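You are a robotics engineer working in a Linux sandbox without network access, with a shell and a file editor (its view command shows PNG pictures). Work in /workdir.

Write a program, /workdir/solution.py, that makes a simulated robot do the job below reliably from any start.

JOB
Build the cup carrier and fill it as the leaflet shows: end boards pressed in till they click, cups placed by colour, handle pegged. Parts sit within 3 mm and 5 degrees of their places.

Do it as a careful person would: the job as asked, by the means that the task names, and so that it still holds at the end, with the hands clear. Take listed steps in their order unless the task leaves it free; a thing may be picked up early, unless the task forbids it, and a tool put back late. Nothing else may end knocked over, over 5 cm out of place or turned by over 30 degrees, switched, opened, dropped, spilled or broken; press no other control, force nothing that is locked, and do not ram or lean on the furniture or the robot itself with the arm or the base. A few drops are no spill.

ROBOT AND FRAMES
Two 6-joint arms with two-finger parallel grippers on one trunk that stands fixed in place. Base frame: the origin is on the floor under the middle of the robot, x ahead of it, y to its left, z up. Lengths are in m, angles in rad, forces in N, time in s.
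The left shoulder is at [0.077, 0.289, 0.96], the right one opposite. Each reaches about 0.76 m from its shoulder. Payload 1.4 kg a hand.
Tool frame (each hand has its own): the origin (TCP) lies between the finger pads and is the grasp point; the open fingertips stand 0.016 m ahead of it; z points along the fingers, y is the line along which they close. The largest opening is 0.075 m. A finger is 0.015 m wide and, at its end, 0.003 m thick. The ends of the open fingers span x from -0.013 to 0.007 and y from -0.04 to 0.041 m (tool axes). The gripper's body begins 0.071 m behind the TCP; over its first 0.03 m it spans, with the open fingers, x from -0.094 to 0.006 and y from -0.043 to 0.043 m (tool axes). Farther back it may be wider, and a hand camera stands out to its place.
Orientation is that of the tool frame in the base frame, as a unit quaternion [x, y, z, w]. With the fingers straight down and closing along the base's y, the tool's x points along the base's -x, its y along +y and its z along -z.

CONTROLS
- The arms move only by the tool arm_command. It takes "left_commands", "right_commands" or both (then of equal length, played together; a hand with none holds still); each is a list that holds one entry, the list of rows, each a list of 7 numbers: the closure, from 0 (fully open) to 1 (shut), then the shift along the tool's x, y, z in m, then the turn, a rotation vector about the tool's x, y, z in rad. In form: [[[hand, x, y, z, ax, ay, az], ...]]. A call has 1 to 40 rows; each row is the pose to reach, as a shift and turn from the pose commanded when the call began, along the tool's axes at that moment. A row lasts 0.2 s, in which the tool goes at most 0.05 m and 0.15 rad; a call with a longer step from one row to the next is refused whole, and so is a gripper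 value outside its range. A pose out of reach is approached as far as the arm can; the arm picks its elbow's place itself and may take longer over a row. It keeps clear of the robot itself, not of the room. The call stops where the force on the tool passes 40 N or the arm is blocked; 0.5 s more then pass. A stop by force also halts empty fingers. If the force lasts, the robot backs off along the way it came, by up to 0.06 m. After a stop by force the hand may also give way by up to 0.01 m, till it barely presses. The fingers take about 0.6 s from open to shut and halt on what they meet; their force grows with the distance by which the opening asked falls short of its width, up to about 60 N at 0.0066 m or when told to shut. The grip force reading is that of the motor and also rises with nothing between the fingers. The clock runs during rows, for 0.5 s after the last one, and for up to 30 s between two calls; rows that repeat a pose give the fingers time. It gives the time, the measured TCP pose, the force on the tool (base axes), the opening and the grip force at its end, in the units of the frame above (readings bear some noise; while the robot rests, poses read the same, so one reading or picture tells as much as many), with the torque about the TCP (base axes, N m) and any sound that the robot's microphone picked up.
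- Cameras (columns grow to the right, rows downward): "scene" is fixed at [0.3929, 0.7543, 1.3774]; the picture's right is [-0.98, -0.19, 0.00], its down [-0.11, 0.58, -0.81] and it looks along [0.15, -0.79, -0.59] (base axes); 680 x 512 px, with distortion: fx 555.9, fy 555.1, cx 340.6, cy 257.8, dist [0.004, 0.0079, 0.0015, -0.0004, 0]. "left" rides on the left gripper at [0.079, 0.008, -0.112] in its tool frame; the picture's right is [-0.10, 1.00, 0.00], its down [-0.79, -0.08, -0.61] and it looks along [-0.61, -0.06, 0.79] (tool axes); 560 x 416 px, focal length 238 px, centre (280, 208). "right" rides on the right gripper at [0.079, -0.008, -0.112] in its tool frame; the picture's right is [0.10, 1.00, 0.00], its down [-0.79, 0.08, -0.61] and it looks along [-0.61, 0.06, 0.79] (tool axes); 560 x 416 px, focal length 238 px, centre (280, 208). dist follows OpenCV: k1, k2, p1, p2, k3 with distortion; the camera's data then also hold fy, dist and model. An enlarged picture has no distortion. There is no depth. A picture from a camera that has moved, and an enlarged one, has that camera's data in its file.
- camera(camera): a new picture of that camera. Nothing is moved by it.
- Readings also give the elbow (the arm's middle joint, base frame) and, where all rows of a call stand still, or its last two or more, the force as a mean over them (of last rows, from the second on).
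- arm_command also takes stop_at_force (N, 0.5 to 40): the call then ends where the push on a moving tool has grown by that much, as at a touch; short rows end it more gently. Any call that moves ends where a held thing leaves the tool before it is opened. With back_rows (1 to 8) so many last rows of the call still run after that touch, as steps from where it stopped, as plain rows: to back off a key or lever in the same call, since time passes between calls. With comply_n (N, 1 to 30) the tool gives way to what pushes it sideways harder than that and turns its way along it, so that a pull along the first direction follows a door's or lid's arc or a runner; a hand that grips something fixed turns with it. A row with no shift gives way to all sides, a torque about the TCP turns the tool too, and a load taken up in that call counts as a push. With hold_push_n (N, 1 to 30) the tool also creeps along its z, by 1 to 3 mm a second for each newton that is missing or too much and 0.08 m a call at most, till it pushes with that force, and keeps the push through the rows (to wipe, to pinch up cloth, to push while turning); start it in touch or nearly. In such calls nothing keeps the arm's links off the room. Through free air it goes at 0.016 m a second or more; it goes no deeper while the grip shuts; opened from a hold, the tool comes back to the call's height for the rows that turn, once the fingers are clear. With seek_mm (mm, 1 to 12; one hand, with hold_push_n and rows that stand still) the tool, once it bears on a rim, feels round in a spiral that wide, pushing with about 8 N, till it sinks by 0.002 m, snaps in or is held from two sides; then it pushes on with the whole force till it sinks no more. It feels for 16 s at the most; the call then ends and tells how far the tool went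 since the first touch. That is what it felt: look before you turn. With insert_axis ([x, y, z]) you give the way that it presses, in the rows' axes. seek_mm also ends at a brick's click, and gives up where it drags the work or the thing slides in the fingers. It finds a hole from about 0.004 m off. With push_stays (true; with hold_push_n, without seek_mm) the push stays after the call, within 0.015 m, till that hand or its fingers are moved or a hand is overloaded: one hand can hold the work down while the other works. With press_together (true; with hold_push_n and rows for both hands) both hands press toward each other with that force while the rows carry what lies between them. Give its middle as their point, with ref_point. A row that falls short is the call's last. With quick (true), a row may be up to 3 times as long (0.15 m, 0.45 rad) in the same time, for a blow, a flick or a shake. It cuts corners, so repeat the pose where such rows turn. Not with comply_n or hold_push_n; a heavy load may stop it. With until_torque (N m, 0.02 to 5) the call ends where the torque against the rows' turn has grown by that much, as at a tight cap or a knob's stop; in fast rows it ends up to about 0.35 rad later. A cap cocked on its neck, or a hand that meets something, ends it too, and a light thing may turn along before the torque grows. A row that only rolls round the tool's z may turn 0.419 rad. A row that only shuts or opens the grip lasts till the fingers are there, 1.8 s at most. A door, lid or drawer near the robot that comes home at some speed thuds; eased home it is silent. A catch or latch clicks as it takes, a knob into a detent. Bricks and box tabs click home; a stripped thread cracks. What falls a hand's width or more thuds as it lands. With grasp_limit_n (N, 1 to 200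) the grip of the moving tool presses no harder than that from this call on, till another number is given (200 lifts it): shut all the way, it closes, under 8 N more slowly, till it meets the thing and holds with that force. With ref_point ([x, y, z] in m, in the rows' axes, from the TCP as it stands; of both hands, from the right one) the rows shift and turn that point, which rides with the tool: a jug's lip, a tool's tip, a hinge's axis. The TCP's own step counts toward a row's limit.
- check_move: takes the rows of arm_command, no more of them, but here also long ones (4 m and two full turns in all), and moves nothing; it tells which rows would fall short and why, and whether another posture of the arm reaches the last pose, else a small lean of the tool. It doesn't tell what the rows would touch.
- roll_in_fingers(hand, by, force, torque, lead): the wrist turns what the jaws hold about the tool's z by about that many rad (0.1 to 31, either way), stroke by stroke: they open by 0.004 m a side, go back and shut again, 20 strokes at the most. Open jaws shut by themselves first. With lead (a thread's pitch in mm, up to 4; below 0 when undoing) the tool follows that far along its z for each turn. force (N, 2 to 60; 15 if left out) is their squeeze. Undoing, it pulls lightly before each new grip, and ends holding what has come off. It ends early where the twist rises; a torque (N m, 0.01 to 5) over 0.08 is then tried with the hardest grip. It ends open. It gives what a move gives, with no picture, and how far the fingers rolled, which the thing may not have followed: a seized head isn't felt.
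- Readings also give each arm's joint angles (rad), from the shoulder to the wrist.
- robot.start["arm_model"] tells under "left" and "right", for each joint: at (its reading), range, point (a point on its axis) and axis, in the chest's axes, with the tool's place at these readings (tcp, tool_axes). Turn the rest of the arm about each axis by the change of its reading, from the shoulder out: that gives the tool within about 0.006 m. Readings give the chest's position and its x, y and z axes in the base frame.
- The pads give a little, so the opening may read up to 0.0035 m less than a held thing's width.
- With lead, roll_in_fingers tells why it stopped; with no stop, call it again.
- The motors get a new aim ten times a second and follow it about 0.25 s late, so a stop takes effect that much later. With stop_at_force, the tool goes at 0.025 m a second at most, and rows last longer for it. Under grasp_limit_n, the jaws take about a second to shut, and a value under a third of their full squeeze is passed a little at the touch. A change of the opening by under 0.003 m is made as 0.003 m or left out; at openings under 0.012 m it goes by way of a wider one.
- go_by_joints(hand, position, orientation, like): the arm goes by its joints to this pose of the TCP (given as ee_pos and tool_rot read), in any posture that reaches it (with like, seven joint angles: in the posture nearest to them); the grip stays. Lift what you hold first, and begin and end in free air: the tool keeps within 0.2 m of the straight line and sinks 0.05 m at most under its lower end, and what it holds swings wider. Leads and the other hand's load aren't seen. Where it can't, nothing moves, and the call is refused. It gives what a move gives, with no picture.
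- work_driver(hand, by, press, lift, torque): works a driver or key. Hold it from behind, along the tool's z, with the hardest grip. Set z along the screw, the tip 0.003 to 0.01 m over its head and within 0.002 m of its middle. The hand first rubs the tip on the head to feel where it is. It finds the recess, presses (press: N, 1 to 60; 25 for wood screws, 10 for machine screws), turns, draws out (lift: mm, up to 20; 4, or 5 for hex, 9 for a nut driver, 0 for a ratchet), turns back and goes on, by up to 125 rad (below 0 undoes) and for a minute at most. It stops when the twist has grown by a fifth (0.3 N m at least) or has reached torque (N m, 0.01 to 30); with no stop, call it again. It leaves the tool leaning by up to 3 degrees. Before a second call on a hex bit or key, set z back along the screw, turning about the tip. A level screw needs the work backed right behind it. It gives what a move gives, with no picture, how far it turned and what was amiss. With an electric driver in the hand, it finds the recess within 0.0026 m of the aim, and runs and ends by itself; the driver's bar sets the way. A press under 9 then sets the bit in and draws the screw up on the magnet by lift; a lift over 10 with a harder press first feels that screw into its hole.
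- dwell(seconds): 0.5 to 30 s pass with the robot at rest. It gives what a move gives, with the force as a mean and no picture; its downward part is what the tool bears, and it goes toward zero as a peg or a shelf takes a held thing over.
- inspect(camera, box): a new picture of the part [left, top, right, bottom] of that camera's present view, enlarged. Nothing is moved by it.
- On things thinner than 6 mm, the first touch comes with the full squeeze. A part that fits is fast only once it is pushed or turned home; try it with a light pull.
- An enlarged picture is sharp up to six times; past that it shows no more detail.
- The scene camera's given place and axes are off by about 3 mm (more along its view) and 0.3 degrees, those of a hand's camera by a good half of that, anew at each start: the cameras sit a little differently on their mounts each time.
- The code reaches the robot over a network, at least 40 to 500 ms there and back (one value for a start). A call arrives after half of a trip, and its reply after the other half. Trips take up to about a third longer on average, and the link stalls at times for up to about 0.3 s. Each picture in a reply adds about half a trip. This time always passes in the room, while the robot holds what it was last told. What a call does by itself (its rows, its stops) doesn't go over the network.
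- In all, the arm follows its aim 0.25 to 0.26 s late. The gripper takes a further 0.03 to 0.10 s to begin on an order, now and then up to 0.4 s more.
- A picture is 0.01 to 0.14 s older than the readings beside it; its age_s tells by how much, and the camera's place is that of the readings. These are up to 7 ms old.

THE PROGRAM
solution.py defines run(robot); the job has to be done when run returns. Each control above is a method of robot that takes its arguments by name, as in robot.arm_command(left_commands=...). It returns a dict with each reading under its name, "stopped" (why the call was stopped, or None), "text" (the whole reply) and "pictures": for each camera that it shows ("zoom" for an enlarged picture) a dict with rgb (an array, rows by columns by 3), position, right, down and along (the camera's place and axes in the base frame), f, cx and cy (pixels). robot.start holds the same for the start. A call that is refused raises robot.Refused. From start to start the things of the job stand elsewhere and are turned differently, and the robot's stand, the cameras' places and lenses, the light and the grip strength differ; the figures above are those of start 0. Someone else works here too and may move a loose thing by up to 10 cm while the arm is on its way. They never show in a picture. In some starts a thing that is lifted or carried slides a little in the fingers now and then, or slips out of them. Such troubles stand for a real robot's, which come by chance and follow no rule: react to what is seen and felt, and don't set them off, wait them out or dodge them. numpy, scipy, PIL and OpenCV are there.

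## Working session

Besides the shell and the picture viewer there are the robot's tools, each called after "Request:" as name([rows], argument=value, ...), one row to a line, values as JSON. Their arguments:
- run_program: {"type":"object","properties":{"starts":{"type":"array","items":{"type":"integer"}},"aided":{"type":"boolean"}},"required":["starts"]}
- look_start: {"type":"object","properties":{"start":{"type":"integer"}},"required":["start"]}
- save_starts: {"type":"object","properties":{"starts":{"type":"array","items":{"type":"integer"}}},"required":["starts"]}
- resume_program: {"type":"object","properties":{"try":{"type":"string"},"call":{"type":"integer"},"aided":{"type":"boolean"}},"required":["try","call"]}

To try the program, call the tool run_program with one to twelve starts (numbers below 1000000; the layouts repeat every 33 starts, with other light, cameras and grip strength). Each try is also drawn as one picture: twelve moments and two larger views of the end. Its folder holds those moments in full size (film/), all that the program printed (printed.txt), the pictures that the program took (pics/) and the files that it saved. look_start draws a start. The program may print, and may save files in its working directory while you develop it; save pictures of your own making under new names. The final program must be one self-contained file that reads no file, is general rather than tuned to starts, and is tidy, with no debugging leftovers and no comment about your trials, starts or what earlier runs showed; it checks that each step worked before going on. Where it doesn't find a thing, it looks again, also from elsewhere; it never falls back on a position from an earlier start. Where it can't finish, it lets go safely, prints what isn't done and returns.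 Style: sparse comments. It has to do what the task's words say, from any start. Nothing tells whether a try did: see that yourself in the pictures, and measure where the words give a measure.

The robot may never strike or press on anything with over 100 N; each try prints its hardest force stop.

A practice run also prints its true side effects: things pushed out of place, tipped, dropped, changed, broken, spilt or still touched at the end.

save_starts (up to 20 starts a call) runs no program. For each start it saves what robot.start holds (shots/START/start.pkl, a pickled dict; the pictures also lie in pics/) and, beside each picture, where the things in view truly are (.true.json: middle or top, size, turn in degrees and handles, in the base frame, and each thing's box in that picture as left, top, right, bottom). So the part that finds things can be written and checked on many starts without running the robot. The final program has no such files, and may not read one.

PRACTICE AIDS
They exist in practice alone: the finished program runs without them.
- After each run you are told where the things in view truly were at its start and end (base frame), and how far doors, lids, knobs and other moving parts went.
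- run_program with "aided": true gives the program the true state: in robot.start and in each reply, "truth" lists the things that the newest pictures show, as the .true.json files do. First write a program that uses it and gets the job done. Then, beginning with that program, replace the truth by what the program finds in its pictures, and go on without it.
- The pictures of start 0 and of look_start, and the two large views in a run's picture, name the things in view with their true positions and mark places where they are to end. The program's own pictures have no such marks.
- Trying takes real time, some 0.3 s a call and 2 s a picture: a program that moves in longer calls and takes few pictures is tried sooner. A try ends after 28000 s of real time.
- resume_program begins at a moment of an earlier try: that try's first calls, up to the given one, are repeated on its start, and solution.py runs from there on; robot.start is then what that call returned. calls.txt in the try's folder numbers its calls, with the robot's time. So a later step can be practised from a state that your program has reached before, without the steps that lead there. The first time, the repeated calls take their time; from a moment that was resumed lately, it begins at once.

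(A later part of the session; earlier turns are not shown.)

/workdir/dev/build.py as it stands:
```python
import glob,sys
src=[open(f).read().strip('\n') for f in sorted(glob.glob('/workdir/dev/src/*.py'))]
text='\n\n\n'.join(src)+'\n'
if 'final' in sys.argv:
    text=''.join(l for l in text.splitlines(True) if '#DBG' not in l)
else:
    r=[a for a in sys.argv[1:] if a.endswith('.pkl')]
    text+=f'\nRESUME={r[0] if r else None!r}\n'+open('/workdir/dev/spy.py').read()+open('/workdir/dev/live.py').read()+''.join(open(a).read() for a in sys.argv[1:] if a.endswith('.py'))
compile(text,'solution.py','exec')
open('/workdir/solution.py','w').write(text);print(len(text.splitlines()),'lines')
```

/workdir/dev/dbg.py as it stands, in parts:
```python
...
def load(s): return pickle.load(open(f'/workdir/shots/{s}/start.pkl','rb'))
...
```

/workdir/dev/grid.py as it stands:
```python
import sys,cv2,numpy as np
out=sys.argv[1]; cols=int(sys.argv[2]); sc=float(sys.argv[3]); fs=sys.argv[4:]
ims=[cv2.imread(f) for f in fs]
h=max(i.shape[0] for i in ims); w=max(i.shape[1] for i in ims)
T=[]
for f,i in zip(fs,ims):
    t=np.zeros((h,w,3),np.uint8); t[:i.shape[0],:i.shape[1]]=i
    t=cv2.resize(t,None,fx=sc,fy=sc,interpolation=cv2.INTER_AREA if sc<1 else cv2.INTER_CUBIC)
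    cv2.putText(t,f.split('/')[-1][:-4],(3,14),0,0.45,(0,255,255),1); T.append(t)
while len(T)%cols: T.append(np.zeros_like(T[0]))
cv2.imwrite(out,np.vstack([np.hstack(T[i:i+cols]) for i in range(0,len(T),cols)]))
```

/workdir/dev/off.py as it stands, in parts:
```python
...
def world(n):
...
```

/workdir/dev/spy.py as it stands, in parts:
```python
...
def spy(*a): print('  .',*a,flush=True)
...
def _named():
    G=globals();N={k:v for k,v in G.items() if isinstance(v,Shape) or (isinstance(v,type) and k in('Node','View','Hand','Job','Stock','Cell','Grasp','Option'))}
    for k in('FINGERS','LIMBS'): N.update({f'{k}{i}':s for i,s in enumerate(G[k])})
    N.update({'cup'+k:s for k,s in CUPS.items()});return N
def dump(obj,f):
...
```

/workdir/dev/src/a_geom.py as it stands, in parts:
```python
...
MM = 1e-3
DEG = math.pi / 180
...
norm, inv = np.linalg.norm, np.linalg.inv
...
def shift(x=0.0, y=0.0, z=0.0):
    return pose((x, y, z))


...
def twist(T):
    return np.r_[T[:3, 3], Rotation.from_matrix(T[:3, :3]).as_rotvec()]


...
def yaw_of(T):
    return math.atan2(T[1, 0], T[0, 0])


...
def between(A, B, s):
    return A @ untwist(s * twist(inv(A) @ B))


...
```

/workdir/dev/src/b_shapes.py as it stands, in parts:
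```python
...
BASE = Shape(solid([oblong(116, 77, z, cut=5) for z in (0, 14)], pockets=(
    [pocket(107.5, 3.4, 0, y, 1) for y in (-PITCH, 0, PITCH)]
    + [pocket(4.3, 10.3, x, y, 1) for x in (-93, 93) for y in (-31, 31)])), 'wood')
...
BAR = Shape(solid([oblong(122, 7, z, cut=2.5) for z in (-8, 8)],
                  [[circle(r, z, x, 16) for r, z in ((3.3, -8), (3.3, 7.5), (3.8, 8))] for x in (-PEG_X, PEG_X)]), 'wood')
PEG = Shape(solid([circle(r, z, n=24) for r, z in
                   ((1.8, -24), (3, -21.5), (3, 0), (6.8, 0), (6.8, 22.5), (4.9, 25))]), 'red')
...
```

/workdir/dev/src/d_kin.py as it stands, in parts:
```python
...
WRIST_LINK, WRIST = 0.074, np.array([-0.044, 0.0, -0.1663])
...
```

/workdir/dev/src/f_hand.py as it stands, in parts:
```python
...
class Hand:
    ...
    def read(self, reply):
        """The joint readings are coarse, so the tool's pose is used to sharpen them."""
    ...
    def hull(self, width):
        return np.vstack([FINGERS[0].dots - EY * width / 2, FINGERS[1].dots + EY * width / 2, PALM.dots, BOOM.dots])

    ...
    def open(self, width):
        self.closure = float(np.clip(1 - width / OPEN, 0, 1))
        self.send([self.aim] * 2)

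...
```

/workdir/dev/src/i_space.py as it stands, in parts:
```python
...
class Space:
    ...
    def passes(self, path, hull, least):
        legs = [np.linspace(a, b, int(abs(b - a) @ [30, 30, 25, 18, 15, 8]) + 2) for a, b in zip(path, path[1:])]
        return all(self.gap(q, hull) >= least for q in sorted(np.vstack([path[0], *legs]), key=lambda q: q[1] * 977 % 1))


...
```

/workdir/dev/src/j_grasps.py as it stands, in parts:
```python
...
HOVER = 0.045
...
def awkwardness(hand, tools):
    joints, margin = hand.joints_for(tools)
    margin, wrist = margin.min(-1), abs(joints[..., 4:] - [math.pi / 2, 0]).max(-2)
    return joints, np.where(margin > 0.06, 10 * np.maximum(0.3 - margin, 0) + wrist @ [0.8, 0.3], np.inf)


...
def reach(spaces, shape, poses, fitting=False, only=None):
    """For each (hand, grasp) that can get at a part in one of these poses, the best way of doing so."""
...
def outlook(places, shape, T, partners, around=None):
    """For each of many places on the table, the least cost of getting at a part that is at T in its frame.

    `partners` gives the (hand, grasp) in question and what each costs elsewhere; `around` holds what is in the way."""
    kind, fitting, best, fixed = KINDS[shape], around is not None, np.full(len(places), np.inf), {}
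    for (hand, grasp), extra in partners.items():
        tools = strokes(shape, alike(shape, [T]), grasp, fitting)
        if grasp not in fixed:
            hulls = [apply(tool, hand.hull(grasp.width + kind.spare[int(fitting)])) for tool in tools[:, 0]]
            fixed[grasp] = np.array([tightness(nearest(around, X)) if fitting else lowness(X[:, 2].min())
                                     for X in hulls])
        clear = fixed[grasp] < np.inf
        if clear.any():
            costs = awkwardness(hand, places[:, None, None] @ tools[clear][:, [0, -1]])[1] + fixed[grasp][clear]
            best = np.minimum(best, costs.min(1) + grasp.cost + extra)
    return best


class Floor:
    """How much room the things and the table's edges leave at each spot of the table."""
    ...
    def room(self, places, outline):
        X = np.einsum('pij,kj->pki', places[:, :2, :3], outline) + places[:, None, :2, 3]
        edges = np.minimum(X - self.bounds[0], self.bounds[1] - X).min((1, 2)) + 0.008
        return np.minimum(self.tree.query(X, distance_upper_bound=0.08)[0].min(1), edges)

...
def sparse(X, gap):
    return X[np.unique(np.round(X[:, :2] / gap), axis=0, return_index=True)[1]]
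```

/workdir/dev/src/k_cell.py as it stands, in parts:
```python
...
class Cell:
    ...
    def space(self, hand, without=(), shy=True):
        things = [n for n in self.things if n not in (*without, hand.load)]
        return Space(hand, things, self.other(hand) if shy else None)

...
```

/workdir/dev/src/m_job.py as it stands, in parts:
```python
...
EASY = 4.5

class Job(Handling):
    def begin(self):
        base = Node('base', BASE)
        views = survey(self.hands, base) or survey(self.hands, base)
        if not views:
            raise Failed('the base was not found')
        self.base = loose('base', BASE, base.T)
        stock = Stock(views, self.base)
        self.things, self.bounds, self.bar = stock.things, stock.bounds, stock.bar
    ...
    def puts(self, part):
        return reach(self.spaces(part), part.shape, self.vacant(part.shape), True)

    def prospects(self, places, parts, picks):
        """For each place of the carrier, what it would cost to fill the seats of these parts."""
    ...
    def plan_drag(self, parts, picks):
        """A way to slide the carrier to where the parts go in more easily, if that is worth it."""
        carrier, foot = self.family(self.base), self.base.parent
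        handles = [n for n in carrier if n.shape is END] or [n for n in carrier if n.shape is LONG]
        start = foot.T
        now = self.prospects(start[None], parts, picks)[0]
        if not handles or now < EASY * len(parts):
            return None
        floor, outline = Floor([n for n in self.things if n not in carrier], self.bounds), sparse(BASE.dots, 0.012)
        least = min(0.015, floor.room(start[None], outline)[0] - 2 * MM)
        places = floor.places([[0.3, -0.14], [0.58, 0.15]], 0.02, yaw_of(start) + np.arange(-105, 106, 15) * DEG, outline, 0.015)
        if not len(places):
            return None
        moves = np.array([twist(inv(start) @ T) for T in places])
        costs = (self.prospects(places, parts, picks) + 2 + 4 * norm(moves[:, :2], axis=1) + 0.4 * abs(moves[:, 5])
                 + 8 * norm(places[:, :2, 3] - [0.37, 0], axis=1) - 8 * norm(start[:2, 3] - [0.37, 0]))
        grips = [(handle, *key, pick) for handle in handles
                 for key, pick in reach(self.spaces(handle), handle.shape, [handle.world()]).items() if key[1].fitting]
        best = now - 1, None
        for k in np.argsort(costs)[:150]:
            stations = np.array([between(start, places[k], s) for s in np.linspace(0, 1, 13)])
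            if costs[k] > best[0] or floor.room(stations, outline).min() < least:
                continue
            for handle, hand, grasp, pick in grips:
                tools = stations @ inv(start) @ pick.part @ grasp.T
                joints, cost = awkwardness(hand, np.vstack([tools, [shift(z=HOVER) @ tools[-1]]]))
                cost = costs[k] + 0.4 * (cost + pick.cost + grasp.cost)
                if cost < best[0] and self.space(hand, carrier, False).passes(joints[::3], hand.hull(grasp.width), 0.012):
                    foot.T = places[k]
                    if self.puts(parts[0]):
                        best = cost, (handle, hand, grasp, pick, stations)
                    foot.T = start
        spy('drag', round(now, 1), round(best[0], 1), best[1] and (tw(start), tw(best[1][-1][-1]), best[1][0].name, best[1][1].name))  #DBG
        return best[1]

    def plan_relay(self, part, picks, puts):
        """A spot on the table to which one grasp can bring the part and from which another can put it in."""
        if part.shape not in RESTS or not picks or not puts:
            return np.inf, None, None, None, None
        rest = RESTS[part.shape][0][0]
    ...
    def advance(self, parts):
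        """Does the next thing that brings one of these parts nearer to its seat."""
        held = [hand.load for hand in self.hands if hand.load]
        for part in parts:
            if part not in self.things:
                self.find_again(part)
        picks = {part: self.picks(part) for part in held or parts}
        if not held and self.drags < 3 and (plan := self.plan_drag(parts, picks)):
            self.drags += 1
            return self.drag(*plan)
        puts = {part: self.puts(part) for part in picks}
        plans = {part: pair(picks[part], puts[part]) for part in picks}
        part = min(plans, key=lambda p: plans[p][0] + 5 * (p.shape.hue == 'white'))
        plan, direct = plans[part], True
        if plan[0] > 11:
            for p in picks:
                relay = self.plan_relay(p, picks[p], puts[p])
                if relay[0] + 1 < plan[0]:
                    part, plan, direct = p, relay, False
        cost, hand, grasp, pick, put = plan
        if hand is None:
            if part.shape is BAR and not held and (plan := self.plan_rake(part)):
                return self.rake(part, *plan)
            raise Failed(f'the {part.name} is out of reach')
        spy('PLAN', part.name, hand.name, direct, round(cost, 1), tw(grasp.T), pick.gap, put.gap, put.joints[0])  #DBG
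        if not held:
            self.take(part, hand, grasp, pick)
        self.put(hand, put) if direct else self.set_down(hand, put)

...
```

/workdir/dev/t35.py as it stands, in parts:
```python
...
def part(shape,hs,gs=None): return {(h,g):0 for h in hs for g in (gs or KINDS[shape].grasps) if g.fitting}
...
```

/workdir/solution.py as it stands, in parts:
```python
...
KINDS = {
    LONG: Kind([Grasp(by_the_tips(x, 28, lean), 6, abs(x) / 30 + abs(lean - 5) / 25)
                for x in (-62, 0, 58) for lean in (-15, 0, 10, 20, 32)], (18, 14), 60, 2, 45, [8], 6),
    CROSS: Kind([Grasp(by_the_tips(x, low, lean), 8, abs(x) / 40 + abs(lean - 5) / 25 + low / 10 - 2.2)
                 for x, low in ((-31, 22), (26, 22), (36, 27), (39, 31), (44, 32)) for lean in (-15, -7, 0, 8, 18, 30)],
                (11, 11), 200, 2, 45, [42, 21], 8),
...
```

```bash
cd /workdir/dev; python - <<'E'
s=open('src/j_grasps.py').read()
s=s.replace('''            costs = awkwardness(hand, places[:, None, None] @ tools[clear][:, [0, -1]])[1] + fixed[grasp][clear]
''','''            ends = places[:, None, None] @ tools[clear][:, [0, -1]]
            wrist = ends[..., :2, 3] + ends[..., :2, :3] @ WRIST
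            cramped = ((wrist[..., 0] < 0.17) & (abs(wrist[..., 1]) < 0.29)).any(-1)
            costs = np.where(cramped, np.inf, awkwardness(hand, ends)[1]) + fixed[grasp][clear]
''')
open('src/j_grasps.py','w').write(s)
s=open('src/m_job.py').read()
a,b=s.index("        start = foot.T\n        now ="),s.index("        spy('drag'")
s=s[:a]+'''        start = foot.T
        now = self.prospects(start[None], parts, picks)[0] + 20 * (not self.puts(parts[0]))
        ahead = 0 if parts[0].shape is PEG else 0.3 if parts[0].shape is BAR else 1
        if not handles or (now < EASY * len(parts) and ahead * unhandiness(start) < 4):
            return None
        floor, outline = Floor([n for n in self.things if n not in carrier], self.bounds), sparse(BASE.dots, 0.012)
        least = min(0.012, floor.room(start[None], outline)[0] - 2 * MM)
        places = floor.places([[0.32, -0.12], [0.58, 0.13]], 0.02, yaw_of(start) + np.arange(-105, 106, 15) * DEG, outline, 0.014)
        if not len(places):
            return None
        moves = np.array([twist(inv(start) @ T) for T in places])
        costs = (self.prospects(places, parts, picks) + ahead * unhandiness(places)
                 + 1.5 + 4 * norm(moves[:, :2], axis=1) + 0.4 * abs(moves[:, 5]))
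        grips = [(handle, *key, pick) for handle in handles
                 for key, pick in reach(self.spaces(handle), handle.shape, [handle.world()]).items() if key[1].fitting]
        spaces = {hand: self.space(hand, carrier, False) for hand in self.hands}
        best = now + ahead * unhandiness(start) - 1, None
        for k in np.argsort(costs):
            if costs[k] > best[0] - 0.5:
                break
            stations = np.array([between(start, places[k], s) for s in np.linspace(0, 1, 13)])
            if floor.room(stations, outline).min() < least:
                continue
            ways = []
            for handle, hand, grasp, pick in grips:
                tools = stations @ inv(start) @ pick.part @ grasp.T
                joints, cost = awkwardness(hand, np.vstack([tools, [shift(z=HOVER) @ tools[-1]]]))
                ways.append((costs[k] + 0.3 * (cost + pick.cost + grasp.cost), joints, (handle, hand, grasp, pick, stations)))
            for cost, joints, plan in sorted(ways, key=lambda w: w[0]):
                if cost < best[0] and spaces[plan[1]].passes(joints[::3], plan[1].hull(plan[2].width), 0.012):
                    foot.T = places[k]
                    best = min(best, (cost + 20 * (not self.puts(parts[0])), plan), key=lambda b: b[0])
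                    foot.T = start
                    break
'''+s[b:]
s=s.replace('''class Job(Handling):''','''def unhandiness(places):
    """How badly the carrier stands for the steps to come: it is best near the robot, and crosswise."""
    x, y, askew = places[..., 0, 3], places[..., 1, 3], np.arcsin(np.minimum(abs(places[..., 0, 0]), 1))
    return 40 * np.maximum(x - 0.38, 0) + 20 * abs(y) + 5 * np.maximum(askew - 0.25, 0)


class Job(Handling):''')
s=s.replace("if part.shape is BAR and not held and (plan","if part.shape is BAR and not held and puts[part] and (plan")
open('src/m_job.py','w').write(s)
E
export OMP_NUM_THREADS=1; timeout 570 python off2.py [3,2,6,8,0,1,20,22,24,26] > o0 2>&1 & timeout 570 python off2.py [21,10,13,17,18,19,23,25,27] > o1 2>&1; wait; cat o0 o1
```

```text
 3 [0.52,-0.05,10] Ll3 [0.44,-0.08,85] Ll3 Ll3 Xl4 Xl8 El4 [0.42,-0.04,85] El6 cr2 cr3 cr6 cr1 cr2 cr10 FAILED the B is out of reach (60s)
 2 [0.47,0.02,179] Ll2 [0.40,0.04,119] Ll2 Ll2 Xl3 Xl9 El3 El1 cr2 cr3 [0.36,0.04,89] cr5 cr5 cr1 cr2 Br7 pr6 pr7 (69s)
 6 [0.47,0.05,148] Ll2 [0.38,0.04,88] Ll2 Ll2 Xl3 Xl10 El3 El1 cr2 cr3 cr5 cr6 cr1 cl2 RAKEr Br7 pr6 pr8 (74s)
 8 [0.47,0.02,17] Ll2 [0.38,0.02,107] Ll2 Ll2 Xl3 Xl8 El3 El2 cr2 cr3 cr4 cl5 cr1 cr3 RAKEr Br8 pr3 pr6 (66s)
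 0 [0.55,0.00,2] Ll3 [0.44,-0.02,107] Ll3 Ll3 Xl3 Xl9 El3 El4 cr3 cr4 [0.44,-0.02,77] cr4 cr6 cr1 cr2 RAKEr Br6 pr6 ~pr4 pl6 (63s)
 1 [0.45,-0.01,9] Ll2 [0.46,0.00,144] Ll2 Ll2 [0.46,0.00,24] Xl3 Xl8 El4 El4 cr2 cr3 cr4 cr5 cr1 [0.42,0.00,99] cr3 RAKEr [0.44,0.00,69] Br6 pr7 ~pr4 pr6 (77s)
20 [0.39,0.02,140] Ll2 Ll2 Ll2 Xl3 [0.38,0.00,80] Xl8 El4 El1 cr2 cr3 cr5 cr5 cr1 cr2 Br7 pr7 [0.44,0.00,155] pr6 (73s)
22 [0.44,0.03,106] Ll2 Ll2 Ll2 Xl3 Xl8 El3 El4 cr2 [0.38,0.00,91] cr3 cr4 cr5 cr2 cr6 RAKEl Bl8 pr6 [0.44,-0.04,151] pr6 (72s)
21 [0.55,0.01,165] Ll3 [0.52,0.00,135] Ll3 Ll3 [0.50,0.02,45] [0.44,0.04,90] Xl3 Xl8 El3 El2 cr2 cr3 [0.46,0.02,75] cr1 cr7 cr3 ~cr3 cr4 FAILED the B is out of reach (63s)
10 [0.47,-0.02,101] Ll2 Ll3 Ll3 Xl3 [0.38,0.00,86] Xl8 El3 El1 cr2 cr3 cr4 cr5 cr1 cr2 ~Br2 Br7 pr6 pr8 (66s)
13 [0.46,0.05,145] Ll2 [0.40,0.04,100] Ll2 Ll2 Xl3 Xl8 El3 El2 cr2 cr3 cr5 cr1 cr7 cr4 RAKEr Br8 pr7 (63s)
17 [0.46,-0.01,162] Ll2 [0.38,0.00,102] Ll2 Ll2 Xl3 Xl9 El3 El3 cr2 cr3 cr5 cr1 cr6 cr4 RAKEr [0.38,0.04,72] Br6 pr5 [0.44,0.00,162](noway) pr9 (75s)
18 [0.42,0.07,109] Ll2 Ll2 Ll2 Xl3 [0.36,0.00,109] Xl9 El3 El3 cr2 cr3 cl4 cr5 cr1 cr3 Br11 pr6 ~pr3 pr7 (68s)
19 [0.49,0.01,5] Ll2 [0.40,0.04,95] Ll2 Ll2 Xl3 Xl8 El3 El2 cr2 cr3 cr4 cr1 cr7 cr4 RAKEl [0.40,-0.04,95] Bl6 pr7 pr8 (64s)
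23 [0.48,0.04,178] Ll2 [0.38,0.02,88] Ll2 Ll2 Xl3 Xl8 El3 El1 cr2 cr3 cr5 cr5 cr1 cr3 RAKEr Br7 pr6 pr11 (70s)
25 [0.48,0.01,3] Ll2 [0.38,0.04,93] Ll2 Ll2 Xl3 Xl8 El3 El1 cr2 cl2 cr4 cr1 cr7 cr2 RAKEr Br7 pr7 ~pr3 pr7 (67s)
```

```bash
cd /workdir/dev; python - <<'E'
s=open('src/m_job.py').read()
s=s.replace('''        now = self.prospects(start[None], parts, picks)[0] + 20 * (not self.puts(parts[0]))
        ahead = 0 if parts[0].shape is PEG else 0.3 if parts[0].shape is BAR else 1
        if not handles or (now < EASY * len(parts) and ahead * unhandiness(start) < 4):
''','''        now = self.prospects(start[None], parts, picks)[0] + 20 * (not self.puts(parts[0]))
        ahead = 0 if parts[0].shape in (BAR, PEG) else 1
        if not handles or now < (EASY * len(parts) if ahead else 20) and ahead * unhandiness(start) < 4:
''').replace("+ 1.5 + 4 * norm(moves","+ 1.5 + 0.15 * len(carrier) + 4 * norm(moves")
open('src/m_job.py','w').write(s)
s=open('spy.py').read()
s=s.replace("    N.update({'cup'+k","    N.update({f'g{j}_{i}':g for j,k in enumerate(KINDS.values()) for i,g in enumerate(k.grasps)})\n    N.update({'cup'+k")
open('spy.py','w').write(s)
E
python build.py
```

```text
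1974 lines
```

Request:
run_program(starts=[14,1,12])

```text
start 14: the program ran to its end; ended at 549 s after 335 calls; force stops 0; side effects: none; picture: runs/019_start14/film.png
truly, at the start (base frame, m): carrier base middle [0.365, 0.032, 0.737], turned -45.0 degrees; long slat middle [0.336, 0.288, 0.761], turned 3.0 degrees; long slat middle [0.338, 0.252, 0.761], turned 3.0 degrees; long slat middle [0.339, 0.216, 0.761], turned 3.0 degrees; cross slat middle [0.332, 0.36, 0.757], turned -87.0 degrees; cross slat middle [0.334, 0.324, 0.757], turned -87.0 degrees; tall tea cup middle [0.317, -0.166, 0.766], turned -15.0 degrees; tall tea cup middle [0.33, -0.239, 0.766], turned -92.0 degrees; tall tea cup middle [0.238, -0.181, 0.766], turned 62.0 degrees; tall tea cup middle [0.465, -0.147, 0.766], turned 2.0 degrees; tall tea cup middle [0.395, -0.157, 0.766], turned -13.0 degrees; tall tea cup middle [0.471, -0.237, 0.766], turned 4.0 degrees; handle bar middle [0.623, -0.246, 0.738], turned 68.0 degrees; handle peg middle [0.297, -0.383, 0.737], turned -13.0 degrees; handle peg middle [0.485, -0.362, 0.737], turned 43.0 degrees; end board middle [0.329, 0.432, 0.805], turned -87.0 degrees
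truly, at the end (base frame, m): carrier base middle [0.364, 0.034, 0.737], turned -45.0 degrees; long slat middle [0.319, -0.009, 0.761], turned -45.0 degrees; long slat middle [0.364, 0.034, 0.761], turned -45.0 degrees; long slat middle [0.408, 0.078, 0.761], turned -45.0 degrees; cross slat middle [0.386, 0.012, 0.765], turned 134.0 degrees; cross slat middle [0.342, 0.056, 0.765], turned -46.0 degrees; tall tea cup middle [0.317, -0.166, 0.766], turned -15.0 degrees; tall tea cup middle [0.33, -0.239, 0.766], turned -92.0 degrees; tall tea cup middle [0.238, -0.181, 0.766], turned 62.0 degrees; tall tea cup middle [0.465, -0.147, 0.766], turned 2.0 degrees; tall tea cup middle [0.395, -0.157, 0.766], turned -13.0 degrees; tall tea cup middle [0.385, -0.033, 0.78], turned 168.0 degrees; handle bar middle [0.623, -0.246, 0.738], turned 68.0 degrees; end board middle [0.299, 0.1, 0.806], turned 135.0 degrees; end board middle [0.429, -0.032, 0.806], turned 134.0 degrees; peg block middle [0.331, -0.338, 0.745], turned -103.0 degrees
the blue cup is not where it was
EXC Failed('the blue cup was not found')

start 1: the program ran to its end; ended at 804 s after 419 calls; force stops 0; side effects: none; picture: runs/019_start1/film.png
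truly, at the start (base frame, m): carrier base middle [0.449, -0.005, 0.737], turned 9.0 degrees; long slat middle [0.536, 0.221, 0.761], turned -21.0 degrees; long slat middle [0.523, 0.188, 0.761], turned -21.0 degrees; long slat middle [0.51, 0.154, 0.761], turned -21.0 degrees; cross slat middle [0.562, 0.289, 0.757], turned -111.0 degrees; cross slat middle [0.549, 0.255, 0.757], turned -111.0 degrees; tall tea cup middle [0.388, -0.175, 0.766], turned 101.0 degrees; tall tea cup middle [0.407, -0.3, 0.766], turned -160.0 degrees; tall tea cup middle [0.363, -0.426, 0.766], turned 133.0 degrees; tall tea cup middle [0.469, -0.153, 0.766], turned -124.0 degrees; tall tea cup middle [0.581, -0.162, 0.766], turned -103.0 degrees; tall tea cup middle [0.524, -0.273, 0.766], turned -42.0 degrees; handle bar middle [0.631, -0.345, 0.738], turned -85.0 degrees; handle peg middle [0.405, -0.5, 0.737], turned 46.0 degrees; handle peg middle [0.457, -0.372, 0.737], turned 55.0 degrees; end board middle [0.588, 0.356, 0.805], turned -111.0 degrees
truly, at the end (base frame, m): carrier base middle [0.419, 0.022, 0.737], turned -93.0 degrees; long slat middle [0.419, 0.023, 0.761], turned -94.0 degrees; long slat middle [0.357, 0.026, 0.761], turned -94.0 degrees; long slat middle [0.481, 0.019, 0.761], turned -94.0 degrees; cross slat middle [0.417, -0.009, 0.765], turned -93.0 degrees; cross slat middle [0.421, 0.053, 0.765], turned -93.0 degrees; tall tea cup middle [0.388, -0.175, 0.766], turned 101.0 degrees; tall tea cup middle [0.407, -0.3, 0.766], turned -160.0 degrees; tall tea cup middle [0.363, -0.426, 0.766], turned 133.0 degrees; tall tea cup middle [0.469, -0.153, 0.766], turned -124.0 degrees; tall tea cup middle [0.581, -0.162, 0.766], turned -103.0 degrees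; tall tea cup middle [0.387, -0.036, 0.78], turned -16.0 degrees; handle bar middle [0.631, -0.345, 0.738], turned -85.0 degrees; handle peg middle [0.457, -0.372, 0.737], turned 55.0 degrees; end board middle [0.414, -0.071, 0.806], turned -93.0 degrees; end board middle [0.425, 0.115, 0.806], turned -94.0 degrees
the blue cup is not where it was
EXC Failed('the blue cup was not found')

start 12: the program ran to its end; ended at 730 s after 407 calls; force stops 0; side effects: none; picture: runs/019_start12/film.png
truly, at the start (base frame, m): carrier base middle [0.421, -0.002, 0.737], turned 97.0 degrees; long slat middle [0.424, 0.287, 0.761], turned 7.0 degrees; long slat middle [0.428, 0.251, 0.761], turned 7.0 degrees; long slat middle [0.432, 0.215, 0.761], turned 7.0 degrees; cross slat middle [0.415, 0.358, 0.757], turned -83.0 degrees; cross slat middle [0.419, 0.323, 0.757], turned -83.0 degrees; tall tea cup middle [0.273, -0.196, 0.766], turned 102.0 degrees; tall tea cup middle [0.376, -0.262, 0.766], turned -148.0 degrees; tall tea cup middle [0.251, -0.276, 0.766], turned 5.0 degrees; tall tea cup middle [0.503, -0.203, 0.766], turned -6.0 degrees; tall tea cup middle [0.392, -0.179, 0.766], turned -83.0 degrees; tall tea cup middle [0.559, -0.311, 0.766], turned -34.0 degrees; handle bar middle [0.561, 0.037, 0.738], turned 84.0 degrees; handle peg middle [0.439, -0.369, 0.737], turned -45.0 degrees; handle peg middle [0.342, -0.395, 0.761], turned 107.0 degrees; end board middle [0.406, 0.43, 0.805], turned -83.0 degrees
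truly, at the end (base frame, m): carrier base middle [0.42, -0.002, 0.737], turned 97.0 degrees; long slat middle [0.359, -0.009, 0.761], turned -83.0 degrees; long slat middle [0.482, 0.006, 0.761], turned -83.0 degrees; long slat middle [0.42, -0.002, 0.761], turned -83.0 degrees; cross slat middle [0.424, -0.032, 0.765], turned -83.0 degrees; cross slat middle [0.416, 0.029, 0.765], turned -83.0 degrees; tall tea cup middle [0.456, -0.06, 0.78], turned 134.0 degrees; tall tea cup middle [0.372, 0.02, 0.808], turned -31.0 degrees; tall tea cup middle [0.251, -0.276, 0.766], turned 5.0 degrees; tall tea cup middle [0.503, -0.203, 0.766], turned -6.0 degrees; tall tea cup middle [0.392, -0.179, 0.766], turned -83.0 degrees; tall tea cup middle [0.559, -0.311, 0.766], turned -34.0 degrees; handle bar middle [0.561, 0.037, 0.738], turned 84.0 degrees; end board middle [0.41, 0.091, 0.806], turned 97.0 degrees; end board middle [0.431, -0.094, 0.806], turned 97.0 degrees; slat block middle [0.419, 0.322, 0.744], turned -83.0 degrees
the green cup is not where it was
EXC Failed('the green cup was not found')
```

```bash
cd /workdir/runs; for s in 14 1 12; do echo == $s; grep -E "PLAN|SITS|UPSET|drag|reply" 019_start$s/log.txt | cut -c1-150 | awk '{printf "%s; ", substr($0,1,60)} END{print ""}' | sed 's/np.float64//g'; done; grep -A28 "PLAN blue cup" 019_start14/log.txt | cut -c1-170
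```

```text
== 14
32 26s PLAN long slat left True 1.7 [ -2.    0.   44.9   0. ; 65 92s SITS long slat 0.001416466697904842; 65 92s PLAN long slat left True 1.9 [  0.8   0.   44.    0. ; 92 128s SITS long slat 0.0014497015104915879; 92 128s PLAN long slat left True 1.8 [  0.8   0.   44.    0.; 139 186s SITS long slat 0.0010797035281717865; 139 186s PLAN cross slat left True 3.3 [ 26.    0.   44.5   ; 170 224s SITS cross slat 0.0006976173376648372; 170 224s drag 8.7 10.9 None; 170 224s PLAN cross slat left True 8.7 [  37.7    0.    48.5; 206 282s SITS cross slat 0.0011287596021092386; 206 282s PLAN end board left True 2.7 [  -0.    -2.5  119.9 ; 238 345s    reply left heard: snap; 246 354s SITS end board 0.0012920505991072658; 246 354s PLAN end board left True 2.5 [  -0.    -2.8  120.3 ; 280 417s    reply left heard: snap; 288 426s SITS end board 0.0008026084500491884; 288 426s PLAN blue cup right True 2.4 [ -2.2   0.   72.    0; 304 477s UPSET the blue cup is not where it was; 
== 1
32 36s PLAN long slat left True 1.9 [ -2.    0.   44.9   0. ; 66 114s SITS long slat 0.0011863495033268194; 66 114s drag 5.4 12.1 (array([453. ,  -7. , 730. ,  -0. ,   ; 76 148s dragged [ 1.7 -0.5  0.2 -0.2  0.6 -1.9] [-2.2  0.3  ; 77 150s dragged [-0.1 -1.1  0.6  0.2  0.6 -0.4] [ 0.5 -0.4  ; 82 157s drag 3.5 8.2 None; 82 157s PLAN long slat left True 1.7 [ -2.    0.   44.9   0.; 110 205s SITS long slat 0.001918705400179654; 110 205s drag 1.9 6.7 None; 110 205s PLAN long slat left True 1.9 [ -2.    0.   44.9   0; 136 247s SITS long slat 0.0039678563173335376; 152 269s SITS long slat 0.0031701211680033895; 168 290s SITS long slat 0.0031394771130479533; 182 310s SITS long slat 0.003116216367963106; 182 310s drag 9.0 13.7 None; 182 310s PLAN cross slat left True 3.5 [-36.    0.   44.5   ; 218 381s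 SITS cross slat 0.0013939820802702427; 218 381s drag 10.0 14.2 (array([458.6,  14.3, 730. ,   0. , ; 230 420s dragged [-3.1  3.8  2.9 -1.  -0.8 -2.3] [ 0.6 -1.4 ; 231 422s dragged [-1.5 -0.1  2.7 -0.6 -0.7  0.4] [ 0.5 -0.2 ; 236 429s drag 7.9 9.0 None; 236 429s PLAN cross slat left True 7.9 [-45.1   0.   47.    ; 269 490s SITS cross slat 0.000992380864329782; 269 490s PLAN end board left True 2.5 [ -1.7   0.  113.2   0; 300 549s    reply left heard: snap; 308 560s SITS end board 0.0008299507333135812; 308 560s PLAN end board left True 1.8 [ -1.7   0.  113.2   0; 341 630s    reply left heard: snap; 349 641s SITS end board 0.0005767364423597827; 349 641s PLAN blue cup right True 2.1 [ -2.2   0.   72.    0; 384 714s SITS blue cup 0.0026191554670952854; 388 720s UPSET the blue cup is not where it was; 
== 12
32 29s PLAN long slat left True 1.8 [  0.8   0.   44.    0. ; 68 105s SITS long slat 0.0007667511107447145; 68 105s PLAN long slat left True 1.9 [  0.8   0.   44.    0.; 103 157s SITS long slat 0.0015322551247558408; 103 157s PLAN long slat left True 2.0 [ -2.    0.   44.9   0; 133 202s SITS long slat 0.002441295824600149; 133 202s PLAN cross slat left True 3.2 [ 26.    0.   44.5   ; 168 252s SITS cross slat 0.0009489470496614042; 168 252s drag 10.2 10.8 None; 168 252s PLAN cross slat left False 7.1 [ 58.8   0.   38.   ; 186 284s PLAN cross slat left True 2.8 [-36.    0.   44.5   ; 219 339s SITS cross slat 0.0009043131650212797; 219 339s PLAN end board left True 3.2 [  -0.    -2.5  119.9 ; 253 402s    reply left heard: snap; 261 411s SITS end board 0.0008697690030429528; 261 411s PLAN end board left True 3.6 [  -0.    -2.9  120.1 ; 296 484s    reply left heard: snap; 304 492s SITS end board 0.0007566399927725841; 304 492s PLAN green cup right True 2.3 [ -3.2   0.   73.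    ; 335 557s SITS green cup 0.0016085726187818408; 335 557s PLAN green cup right True 3.4 [ -4.5   0.   72.9   ; 376 648s UPSET the green cup is not where it was; 
288 426s PLAN blue cup right True 2.4 [ -2.2   0.   72.    0.  180.    0. ] 0.029329439759802362 0.012928406063446975 [ 0.7725  0.6879  1.5442  0.8987  1.5279 -1.5355]
290 442s travel right 1
292 448s look [1.7] [0.81] 3 [-0.5  2.2  0.1 -0.1 -0.4 -0.1] [0.75]
294 449s look [3.4] [0.73] 0 [ 0.8  0.2  0.1  0.  -0.1 -0. ] [0.75]
297 454s at [-1.3  1.4 -2.2 -0.3 -0.5 -0.1]
298 456s shut 0.0478 [-0.9  0.5 -0.5 -0.2 -0.2 -0. ]
299 458s travel right 3
301 470s watch (2.3890441872538695, 624) [-0.0629 -0.2813 -0.083 ]
301 470s travel left 1
304 477s look [2.5, 2.5] [0.75, 0.77] 15 [ 0.1 -1.2  0.1 -0.2  0.5 -0.1] [-0.  -0.5  3.2  0.2  0.2 -0.3] [0.59]
304 477s UPSET the blue cup is not where it was
304 477s checkpoint
306 478s again blue cup 1 0.0 [ 0.3865 -0.0365  0.766 ]
308 482s again blue cup 2 0.0 [ 0.318  -0.1681  0.766 ]
310 488s again blue cup 3 0.0 [ 0.4646 -0.1501  0.766 ]
312 492s again blue cup 4 0.0 [ 0.4646 -0.15    0.766 ]
315 502s again blue cup 5 0.0 [ 0.465  -0.1501  0.766 ]
317 507s again blue cup 6 0.0 [ 0.3331 -0.2386  0.766 ]
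319 512s again blue cup 7 0.0 [ 0.3331 -0.2386  0.766 ]
321 518s again blue cup 8 0.0 [ 0.3331 -0.2386  0.766 ]
323 522s again blue cup 9 0.0 [ 0.3331 -0.2387  0.766 ]
325 528s again blue cup 10 0.0 [ 0.3331 -0.2387  0.766 ]
327 532s again blue cup 11 0.0 [ 0.3331 -0.2387  0.766 ]
329 537s again blue cup 12 0.0 [ 0.3316 -0.2419  0.766 ]
331 540s again blue cup 13 0.0 [ 0.3316 -0.2419  0.766 ]
333 545s again blue cup 14 0.0 [ 0.3316 -0.2419  0.766 ]
335 548s again blue cup 15 0.0 [ 0.3316 -0.2419  0.766 ]
335 548s Traceback (most recent call last):
  File "solution.py", line 1967, in run
```

```bash
cd /workdir/runs; f(){ awk -v a=$2 -v b=$3 '$1>=a && $1<=b' 019_start$1/log.txt | cut -c1-150| sed 's/  */ /g'; }; f 1 122 153; echo; f 1 360 389; echo; f 12 316 335;  f 12 350 377
```

```text
122 230s look [1.3, 2.4] [0.72, 0.82] 8 [ 1.3 0.5 0.3 0.5 -0. -0.1] [ 0.5 -0.9 0.9 -0. 0. 0.1] [0.77]
122 230s seen [-1. -1.4 22.4 -1.1 0.5 -0.2] [ 0.5 -0.5 0.1] [-0.1 -0.5 4.6 0.2 0.5 0.2]
125 233s look [1.4, 2.5] [0.71, 0.83] 11 [-0.5 0.1 -1.4 0.2 -0.1 -0. ] [-0.8 -0.5 -0.1 -0.3 0.2 0.2] [0.75]
125 233s seen [ 0.4 0.3 14.2 -1.6 -0.2 -0. ] [ 2.2 -0.8 0. ] [-0.1 -0.6 4.5 1.3 0.2 -0.1]
126 236s in [-1.2 1.2 3. -0. -0.1 -0.1] [1.2 1. 0.6]
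127 237s down [-1. 1.2 1.2 -0. -0. -0.1] [0.3 0.6 0.3]
128 239s pressed [-1. 1.4 0.1 0.1 -0.1 -0.1] [-0.3 -1. 5.6]
131 240s look [1.4, 2.6] [0.72, 0.82] 9 [ 0.5 0.2 0. -0.3 0.1 -0. ] [-0.9 -0.2 -1.7 0.3 0.1 -0.2] [0.73]
131 240s seen [-1.4 2.9 0.6 1.9 -0.2 0.1] [-0.4 0.6 0. ] [-0.2 -0.4 4.8 -0.2 0.1 0.1]
136 247s look [1.5, 2.6] [0.73, 0.81] 13 [-1.1 -1.1 -1.6 -0.2 -0. 0.2] [-0.7 -0.5 0.6 -0. -0. -0.1] [0.72, 0.73, 0.61]
136 247s seen [-1. 0.6 0.3 -3.2 -0.2 0.1] [-0.3 -0.3 -1.9] [0. 0. 0. 0. 0. 0.]
136 247s SITS long slat 0.0039678563173335376
139 254s at [-0.6 -0.4 -1.6 -0.1 -0.1 0. ]
140 256s shut 0.0053 [-0.4 0.8 -1. -0.1 -0.1 -0.1]
142 256s look [1.3, 2.6] [0.71, 0.83] 5 [ 0.7 0.6 1.3 -0. 0.1 -0. ] [-0.1 -0.1 -0.6 0.1 0.1 -0. ] [0.74]
142 256s seen [-1.3 2.6 0.4 0.5 -0.2 -0. ] [-0.6 1.2 2.3] [-0.6 -0.3 -0.3 -0.4 -0.1 0.2]
143 259s down [-1.1 0.4 0.4 0.4 0.2 -0.2] [-3.3 2.6 1. ]
144 260s pressed [-2. 2.1 -0. 0.5 0.2 -0.1] [0.3 1.4 4.3]
147 262s look [1.3, 2.5] [0.72, 0.83] 5 [ 0.1 0.6 0.4 0.1 0. -0.2] [-0.1 0.3 -0.3 0.1 0. 0. ] [0.75]
147 262s seen [-1.2 2.6 1.4 0.2 0.1 0. ] [ 0.8 -0.9 -0.7] [-0.5 -0.3 -0.2 -0.2 -0.1 0.2]
152 269s look [1.5, 2.5] [0.74, 0.82] 29 [-1. 0.3 -1.3 0.1 -0. 0.1] [ 0.2 0.1 0.4 0. -0.1 -0.1] [0.74, 0.73, 0.57]
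152 269s seen [-1.2 2.3 0.4 -0.6 -0.2 -0. ] [-0.5 -0.8 -0.6] [0. 0. 0. 0. 0. 0.]
152 269s SITS long slat 0.0031701211680033895

360 679s watch (2.423204000064816, 762) [ 0.0148 -0.3553 -0.1023]
360 679s travel left 1
363 685s look [2.5, 2.9] [0.77, 0.79] 21 [ 1.7 -0.4 1.4 -0.1 0.4 0.1] [ 1. -0.3 0.5 0.2 0.5 -0.4] [0.68]
363 685s seen [-4.2 -0.1 63.4 0. -0.3 0. ] [ 0.4 -0.3 -0.9] [ 0.6 -0.4 -1.5 -0. -0. 0. ]
366 688s look [2.6, 3.1] [0.77, 0.78] 15 [-0.1 -0.5 -0.5 -0.1 -0.1 0. ] [ 0.2 -0.2 0.3 0.1 0.1 -0.1] [0.66]
366 688s seen [-0.8 -1.2 46.9 0.3 -0.1 -0. ] [ 0.3 -0.3 0.5] [ 0.5 -0.4 -1.4 -0. -0.3 0. ]
367 691s again [-0.5 -0.1 44.1 0.4 -0. 0.1] [ 0.5 1.1 -0.6]
368 693s in [ 0.3 -0.9 38.3 -0. -0.4 0.2] [-0.6 -0.8 -1.2]
369 696s shaken [-1.3 5.3 29.7 1.1 0.4 0. ] [ 0. -0.9 -1.2]
372 698s look [2.8, 3.9] [0.75, 0.78] 17 [-0.1 -0.1 0.3 -0.3 -0.2 -0. ] [ 0.2 -1. 1.1 0.1 0.1 -0. ] [0.69]
372 698s seen [ 1. 2.2 6.3 1. -0.3 0. ] [-0.3 0. -0.3] [ 0.6 -0.4 -1.6 -0.5 -0.4 0. ]
373 701s again [-1.6 2.4 1.8 0.5 0.3 -0.4] [ 1.5 0.4 -1.1]
374 703s again [-1.6 1.7 2.6 0.4 0.1 -0.2] [-0.1 -0.2 -2.8]
375 704s down [ 1.6 -0.5 1.4 -0.1 -0.4 -0.2] [-0.5 0. -1.1]
376 706s pressed [ 2.7 -1.8 1.8 -0.3 -0.7 -0.2] [1. 1.2 1. ]
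379 707s look [2.8, 4.0] [0.75, 0.78] 18 [ 0.8 0.1 0.4 -0. -0.1 -0. ] [-0.7 -0.7 0. 0.1 -0. 0. ] [0.7]
379 707s seen [ 1.7 -0.6 1.6 0. -0.6 -0.2] [ 0. 0.3 -1.2] [ 0.6 -0.4 -1.6 -0.6 -0.5 0. ]
384 714s look [3.5, 4.0] [0.77, 0.77] 22 [-0.4 -0.6 -1. 0.4 0. -0.1] [-0.2 -0.3 0.7 0.1 0. 0. ] [0.72]
384 714s seen [ 1.4 -1.8 -0.3 0.3 -0. 0. ] [ 1.5 0.6 -1.3] [0. 0. 0. 0. 0. 0.]
384 714s SITS blue cup 0.0026191554670952854
385 718s at [-3. -0.1 -3.9 0.7 -0.3 -0.4]
386 720s shut 0.0471 [-2.5 -0.1 -2.8 0.6 -0.1 -0.4]
388 720s look [2.8, 4.0] [0.7, 0.78] 17 [ 0.6 0.3 0.3 -0.3 -0.1 0.1] [ 0.2 -0.2 0.1 -0. -0. -0. ] [0.57]
388 720s UPSET the blue cup is not where it was
388 720s checkpoint

318 540s look [2.2, 2.3] [0.77, 0.8] 41 [ 0.9 0.1 0.8 -0.1 0.1 -0.1] [ 3.2 2.7 1.1 -0.2 0.4 0.3] [0.76]
318 540s seen [ 2.1 -2.2 57.5 -0.2 -0.5 -0.4] [-1.3 -0.7 -0.2] [ 0.2 0.6 0.2 0.6 -0.3 -0.2]
321 543s look [2.3, 2.5] [0.77, 0.79] 37 [ 0.1 -0.4 -0.8 0. -0.1 0.1] [ 0.5 -0.4 -0. -0.1 0. 0.1] [0.74]
321 543s seen [ 0.3 1.2 47.4 0.3 -0.7 -0.3] [ 0.6 -0.3 -1.7] [ 0.8 0.7 0.2 0.3 -0.9 -0.1]
322 545s in [-0.4 0.1 36.3 0.2 -0.1 -0.2] [-0.2 -0.2 -0.1]
325 547s look [2.7, 3.2] [0.8, 0.76] 37 [-0.9 0. 0.8 0.4 -0. 0.1] [ 0.7 -0.7 0. -0.1 -0. 0. ] [0.71]
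325 547s seen [-1.3 0. 5.3 -0.3 0.5 -0.3] [-0.5 0.4 -0.1] [ 1.5 0.7 -0.9 0.6 -0.3 -0.1]
326 549s down [ 0.2 0.7 -0.3 -0.2 0.1 -0.1] [-0.7 0.9 1.3]
327 550s pressed [ 0.3 1.2 -0.3 -0.1 0.2 -0.1] [0.4 0.1 1.1]
330 552s look [2.6, 3.3] [0.81, 0.77] 46 [ 1.3 -0.7 -1.3 0.1 0.1 -0.1] [ 0.6 -0.5 -2.5 -0. 0.1 0. ] [0.72]
330 552s seen [ 1. 1. 0. -0.4 -0.2 0.1] [ 0.6 0. -0.3] [ 0.8 0.6 0.4 0.7 -0.7 -0.1]
335 557s look [3.1, 3.4] [0.79, 0.77] 22 [-0. -1. -0.1 0.3 -0.3 0. ] [ 0.7 -0.1 -0.6 -0. -0.1 -0.1] [0.79]
335 557s seen [ 1.1 1. -0.5 0. -0.1 0. ] [-0.1 -0.2 0.3] [0. 0. 0. 0. 0. 0.]
335 557s SITS green cup 0.0016085726187818408
335 557s checkpoint
335 557s PLAN green cup right True 3.4 [ -4.5 0. 72.9 0. 146. 0. ] 0.02665224510975657 0.010298965299761317 [ 0.7947 0.6238 1.7087 0.279 
352 612s look [1.7, 2.3] [0.47, 0.8] 10 [-0.1 0.3 1.7 0.1 -0.2 -0.1] [-0.4 -0.4 0.5 0. 0. 0. ] [0.32]
352 612s seen [ 86.6 -6.2 123.1 -3.8 -18.6 2.8] [-0.6 3.2 9.3] [ 1.3 0.6 -3.2 0.3 -4.9 -0.2]
353 621s again [-14.8 -0.7 34. 0.4 2.4 -0.6] [-0.8 -0.8 0.4]
354 623s again [-8.5 0.1 37.9 0.5 1.6 -0.3] [ 0. -0.4 -0.9]
355 624s in [-3.8 -2. 34.8 -0.1 0.7 -0.3] [0.3 0.4 0.3]
358 627s look [2.1, 3.5] [0.56, 0.8] 20 [ 0.3 -0.7 0.6 -0.6 0.2 0.4] [ 0. -0.4 0.5 -0.1 0.1 0.1] [0.33]
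358 627s seen [ 4.7 -3.4 12.7 0.7 0.9 0. ] [ 0.2 -0.7 2.6] [ 0.6 -0.4 -3.5 -0.3 -2.8 0.2]
359 629s again [ 7.2 -5. 9.2 -0.7 -1.2 -0. ] [2.1 2.1 1.9]
360 631s again [ 8.1 -5.3 8.1 -0.9 -1.5 -0. ] [2.7 1.1 0.5]
361 632s down [ 9.1 -6.2 7.6 -1.1 -2. -0.1] [1.1 0.8 2.6]
363 636s pressed [-10.1 3.1 -10.8 0.5 1.6 -0.1] [-0.7 -0.6 -0.1]
366 637s look [2.2, 3.6] [0.44, 0.79] 20 [ 0.2 -0.8 -1.2 0.1 0.3 0. ] [-0.8 0.7 -0.4 0.3 -0. -0. ] [0.28]
366 637s seen [-4. 3.5 -9.6 0.5 -2.5 -0.2] [ 0.6 -0.4 -0.8] [ 0.6 0.5 -3. -0.3 -7.1 0.2]
369 640s look [2.3, 3.4] [0.38, 0.78] 15 [ 0.1 0.4 0.5 0.2 0.2 -0.1] [-0.3 0.5 -0.4 0.1 0.1 -0.1] [0.26]
369 640s seen [-14.7 3.7 -6.3 -0.1 1.8 -0.4] [-1.7 -1.4 -0.6] [ 2.4 -0.1 -2.8 0.1 -7.7 -0.1]
370 642s again [-10.4 2.3 -1.5 0.4 1.8 -0.1] [-3.2 -1.8 -1.1]
371 644s again [-5.5 0.6 -0. 0.2 1.1 -0.1] [ 0.1 0.4 -1.7]
372 645s down [-1.6 -0.7 0.3 -0.1 0.2 -0.1] [-0.4 0.3 -0.3]
373 646s pressed [-5.6 1. -3.6 0.1 0.9 -0. ] [ 0.1 0.1 -0.4]
376 648s look [2.3, 3.6] [0.42, 0.81] 23 [ 0.1 0.1 1.1 -0.5 0.2 -0. ] [ 0.8 -0. -0. -0.1 -0.1 0.1] [0.25]
376 648s UPSET the green cup is not where it was
376 648s checkpoint
```

```bash
cd /workdir/dev; cat > mv.py <<'E'
from dbg import *
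def moves(pat):
    M=[]
    for f in sorted(glob.glob(pat)):
        with open(f,'rb') as o:
            while 1:
                try: m=pickle.load(o);m['f']=f;M.append(m)
                except EOFError: break
    return M
if __name__=='__main__':
  M=[m for m in moves(f'/workdir/runs/{sys.argv[1]}*/moves.pkl') if m['free'] and m['pace']<=.3 and not m['push'].any()]
  for side in (1,-1):
    A=[m for m in M if m['side']==side];print('side',side,len(A))
    d=np.array([m['goal']-m['q0'] for m in A])*1e3;e=np.array([m['q']-m['goal'] for m in A])*1e3;g=np.sign([m['drag'] for m in A])
    for j in range(6):
        o=f'J{j+1} idle n={(g[:,j]==0).sum()} moved sd {np.std((e+d)[g[:,j]==0,j]):.1f} |'
        for lo,hi in((0,4),(4,10),(10,30),(30,999)):
            k=(g[:,j]!=0)&(abs(d[:,j])>=lo)&(abs(d[:,j])<hi);v=(e*g)[k,j]
            if k.sum()>2:o+=f' [{lo}-{hi}] n={k.sum()} over {np.median(v):.1f} sd {1.48*np.median(abs(v-np.median(v))):.1f}'
        print(o)
E
python mv.py 019; cd ../runs; awk '$1>=336 && $1<=352' 019_start12/log.txt | cut -c1-170| sed 's/  */ /g'; cd ../dev; python grid.py v/a.png 1 1.3 ../runs/019_start1/look0152.jpg ../runs/019_start12/look0352.jpg
```

```text
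side 1 186
J1 idle n=58 moved sd 1.5 | [0-4] n=70 over -0.9 sd 1.6 [4-10] n=38 over -2.7 sd 1.4 [10-30] n=20 over -2.8 sd 2.2
J2 idle n=11 moved sd 0.9 | [0-4] n=30 over -1.9 sd 2.2 [4-10] n=33 over -3.8 sd 2.9 [10-30] n=52 over -2.3 sd 4.3 [30-999] n=60 over -2.9 sd 5.1
J3 idle n=10 moved sd 4.0 | [0-4] n=23 over 2.2 sd 5.7 [4-10] n=32 over -2.2 sd 4.2 [10-30] n=48 over -0.5 sd 5.8 [30-999] n=73 over -2.9 sd 8.2
J4 idle n=17 moved sd 2.1 | [0-4] n=11 over 4.0 sd 4.4 [4-10] n=19 over 3.3 sd 4.2 [10-30] n=28 over -0.7 sd 4.8 [30-999] n=111 over -1.0 sd 4.9
J5 idle n=84 moved sd 1.1 | [0-4] n=17 over -0.5 sd 3.1 [4-10] n=48 over -0.7 sd 2.7 [10-30] n=30 over -3.7 sd 2.6 [30-999] n=7 over -3.4 sd 1.7
J6 idle n=106 moved sd 1.0 | [0-4] n=19 over -1.9 sd 1.5 [4-10] n=46 over -1.5 sd 2.9 [10-30] n=13 over -0.1 sd 2.7
side -1 30
J1 idle n=5 moved sd 0.7 | [0-4] n=14 over -0.6 sd 2.1 [4-10] n=9 over -2.7 sd 2.2
J2 idle n=2 moved sd 0.3 | [4-10] n=5 over -6.1 sd 4.1 [10-30] n=10 over -0.8 sd 5.5 [30-999] n=11 over -6.3 sd 7.8
J3 idle n=1 moved sd 0.0 | [10-30] n=10 over -2.7 sd 10.4 [30-999] n=15 over -2.1 sd 4.0
J4 idle n=1 moved sd 0.0 | [4-10] n=3 over 0.2 sd 4.4 [10-30] n=5 over -4.1 sd 6.9 [30-999] n=21 over 1.4 sd 9.8
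J5 idle n=10 moved sd 0.9 | [4-10] n=10 over -2.5 sd 2.6 [10-30] n=6 over -3.5 sd 4.1
J6 idle n=16 moved sd 1.2 | [0-4] n=3 over -4.0 sd 0.1 [4-10] n=9 over -2.0 sd 4.7
336 564s travel right 2
338 569s look [1.5] [0.79] 3 [-0.2 1.2 -0. -0.3 -0.2 0.2] [0.82]
340 571s look [2.4] [0.76] 1 [ 0.3 0.4 1.1 -0.1 0.3 0. ] [0.82]
341 573s at [-1.2 0.9 -1.4 -0.1 -0.1 -0.2]
342 576s shut 0.0474 [-0.8 1.2 -0.2 0. -0.2 -0.3]
344 586s travel right 3
345 593s watch (2.722470168380057, 185) [ 0.1493 -0.1967 -0.1703]
345 593s travel left 3
349 606s look [1.8, 2.3] [0.46, 0.8] 11 [-3.2 0.1 -1.1 0.3 -0.2 -0.3] [-0.1 -0.2 2.3 0.2 -0.1 -0.1] [0.3]
349 606s seen [ 62.4 -6.3 133.9 -2.6 -16.7 2.1] [ 0.6 1.6 10.7] [ 0.4 0.3 -1.9 -0.1 -4.1 0. ]
352 612s look [1.7, 2.3] [0.47, 0.8] 10 [-0.1 0.3 1.7 0.1 -0.2 -0.1] [-0.4 -0.4 0.5 0. 0. 0. ] [0.32]
352 612s seen [ 86.6 -6.2 123.1 -3.8 -18.6 2.8] [-0.6 3.2 9.3] [ 1.3 0.6 -3.2 0.3 -4.9 -0.2]
```

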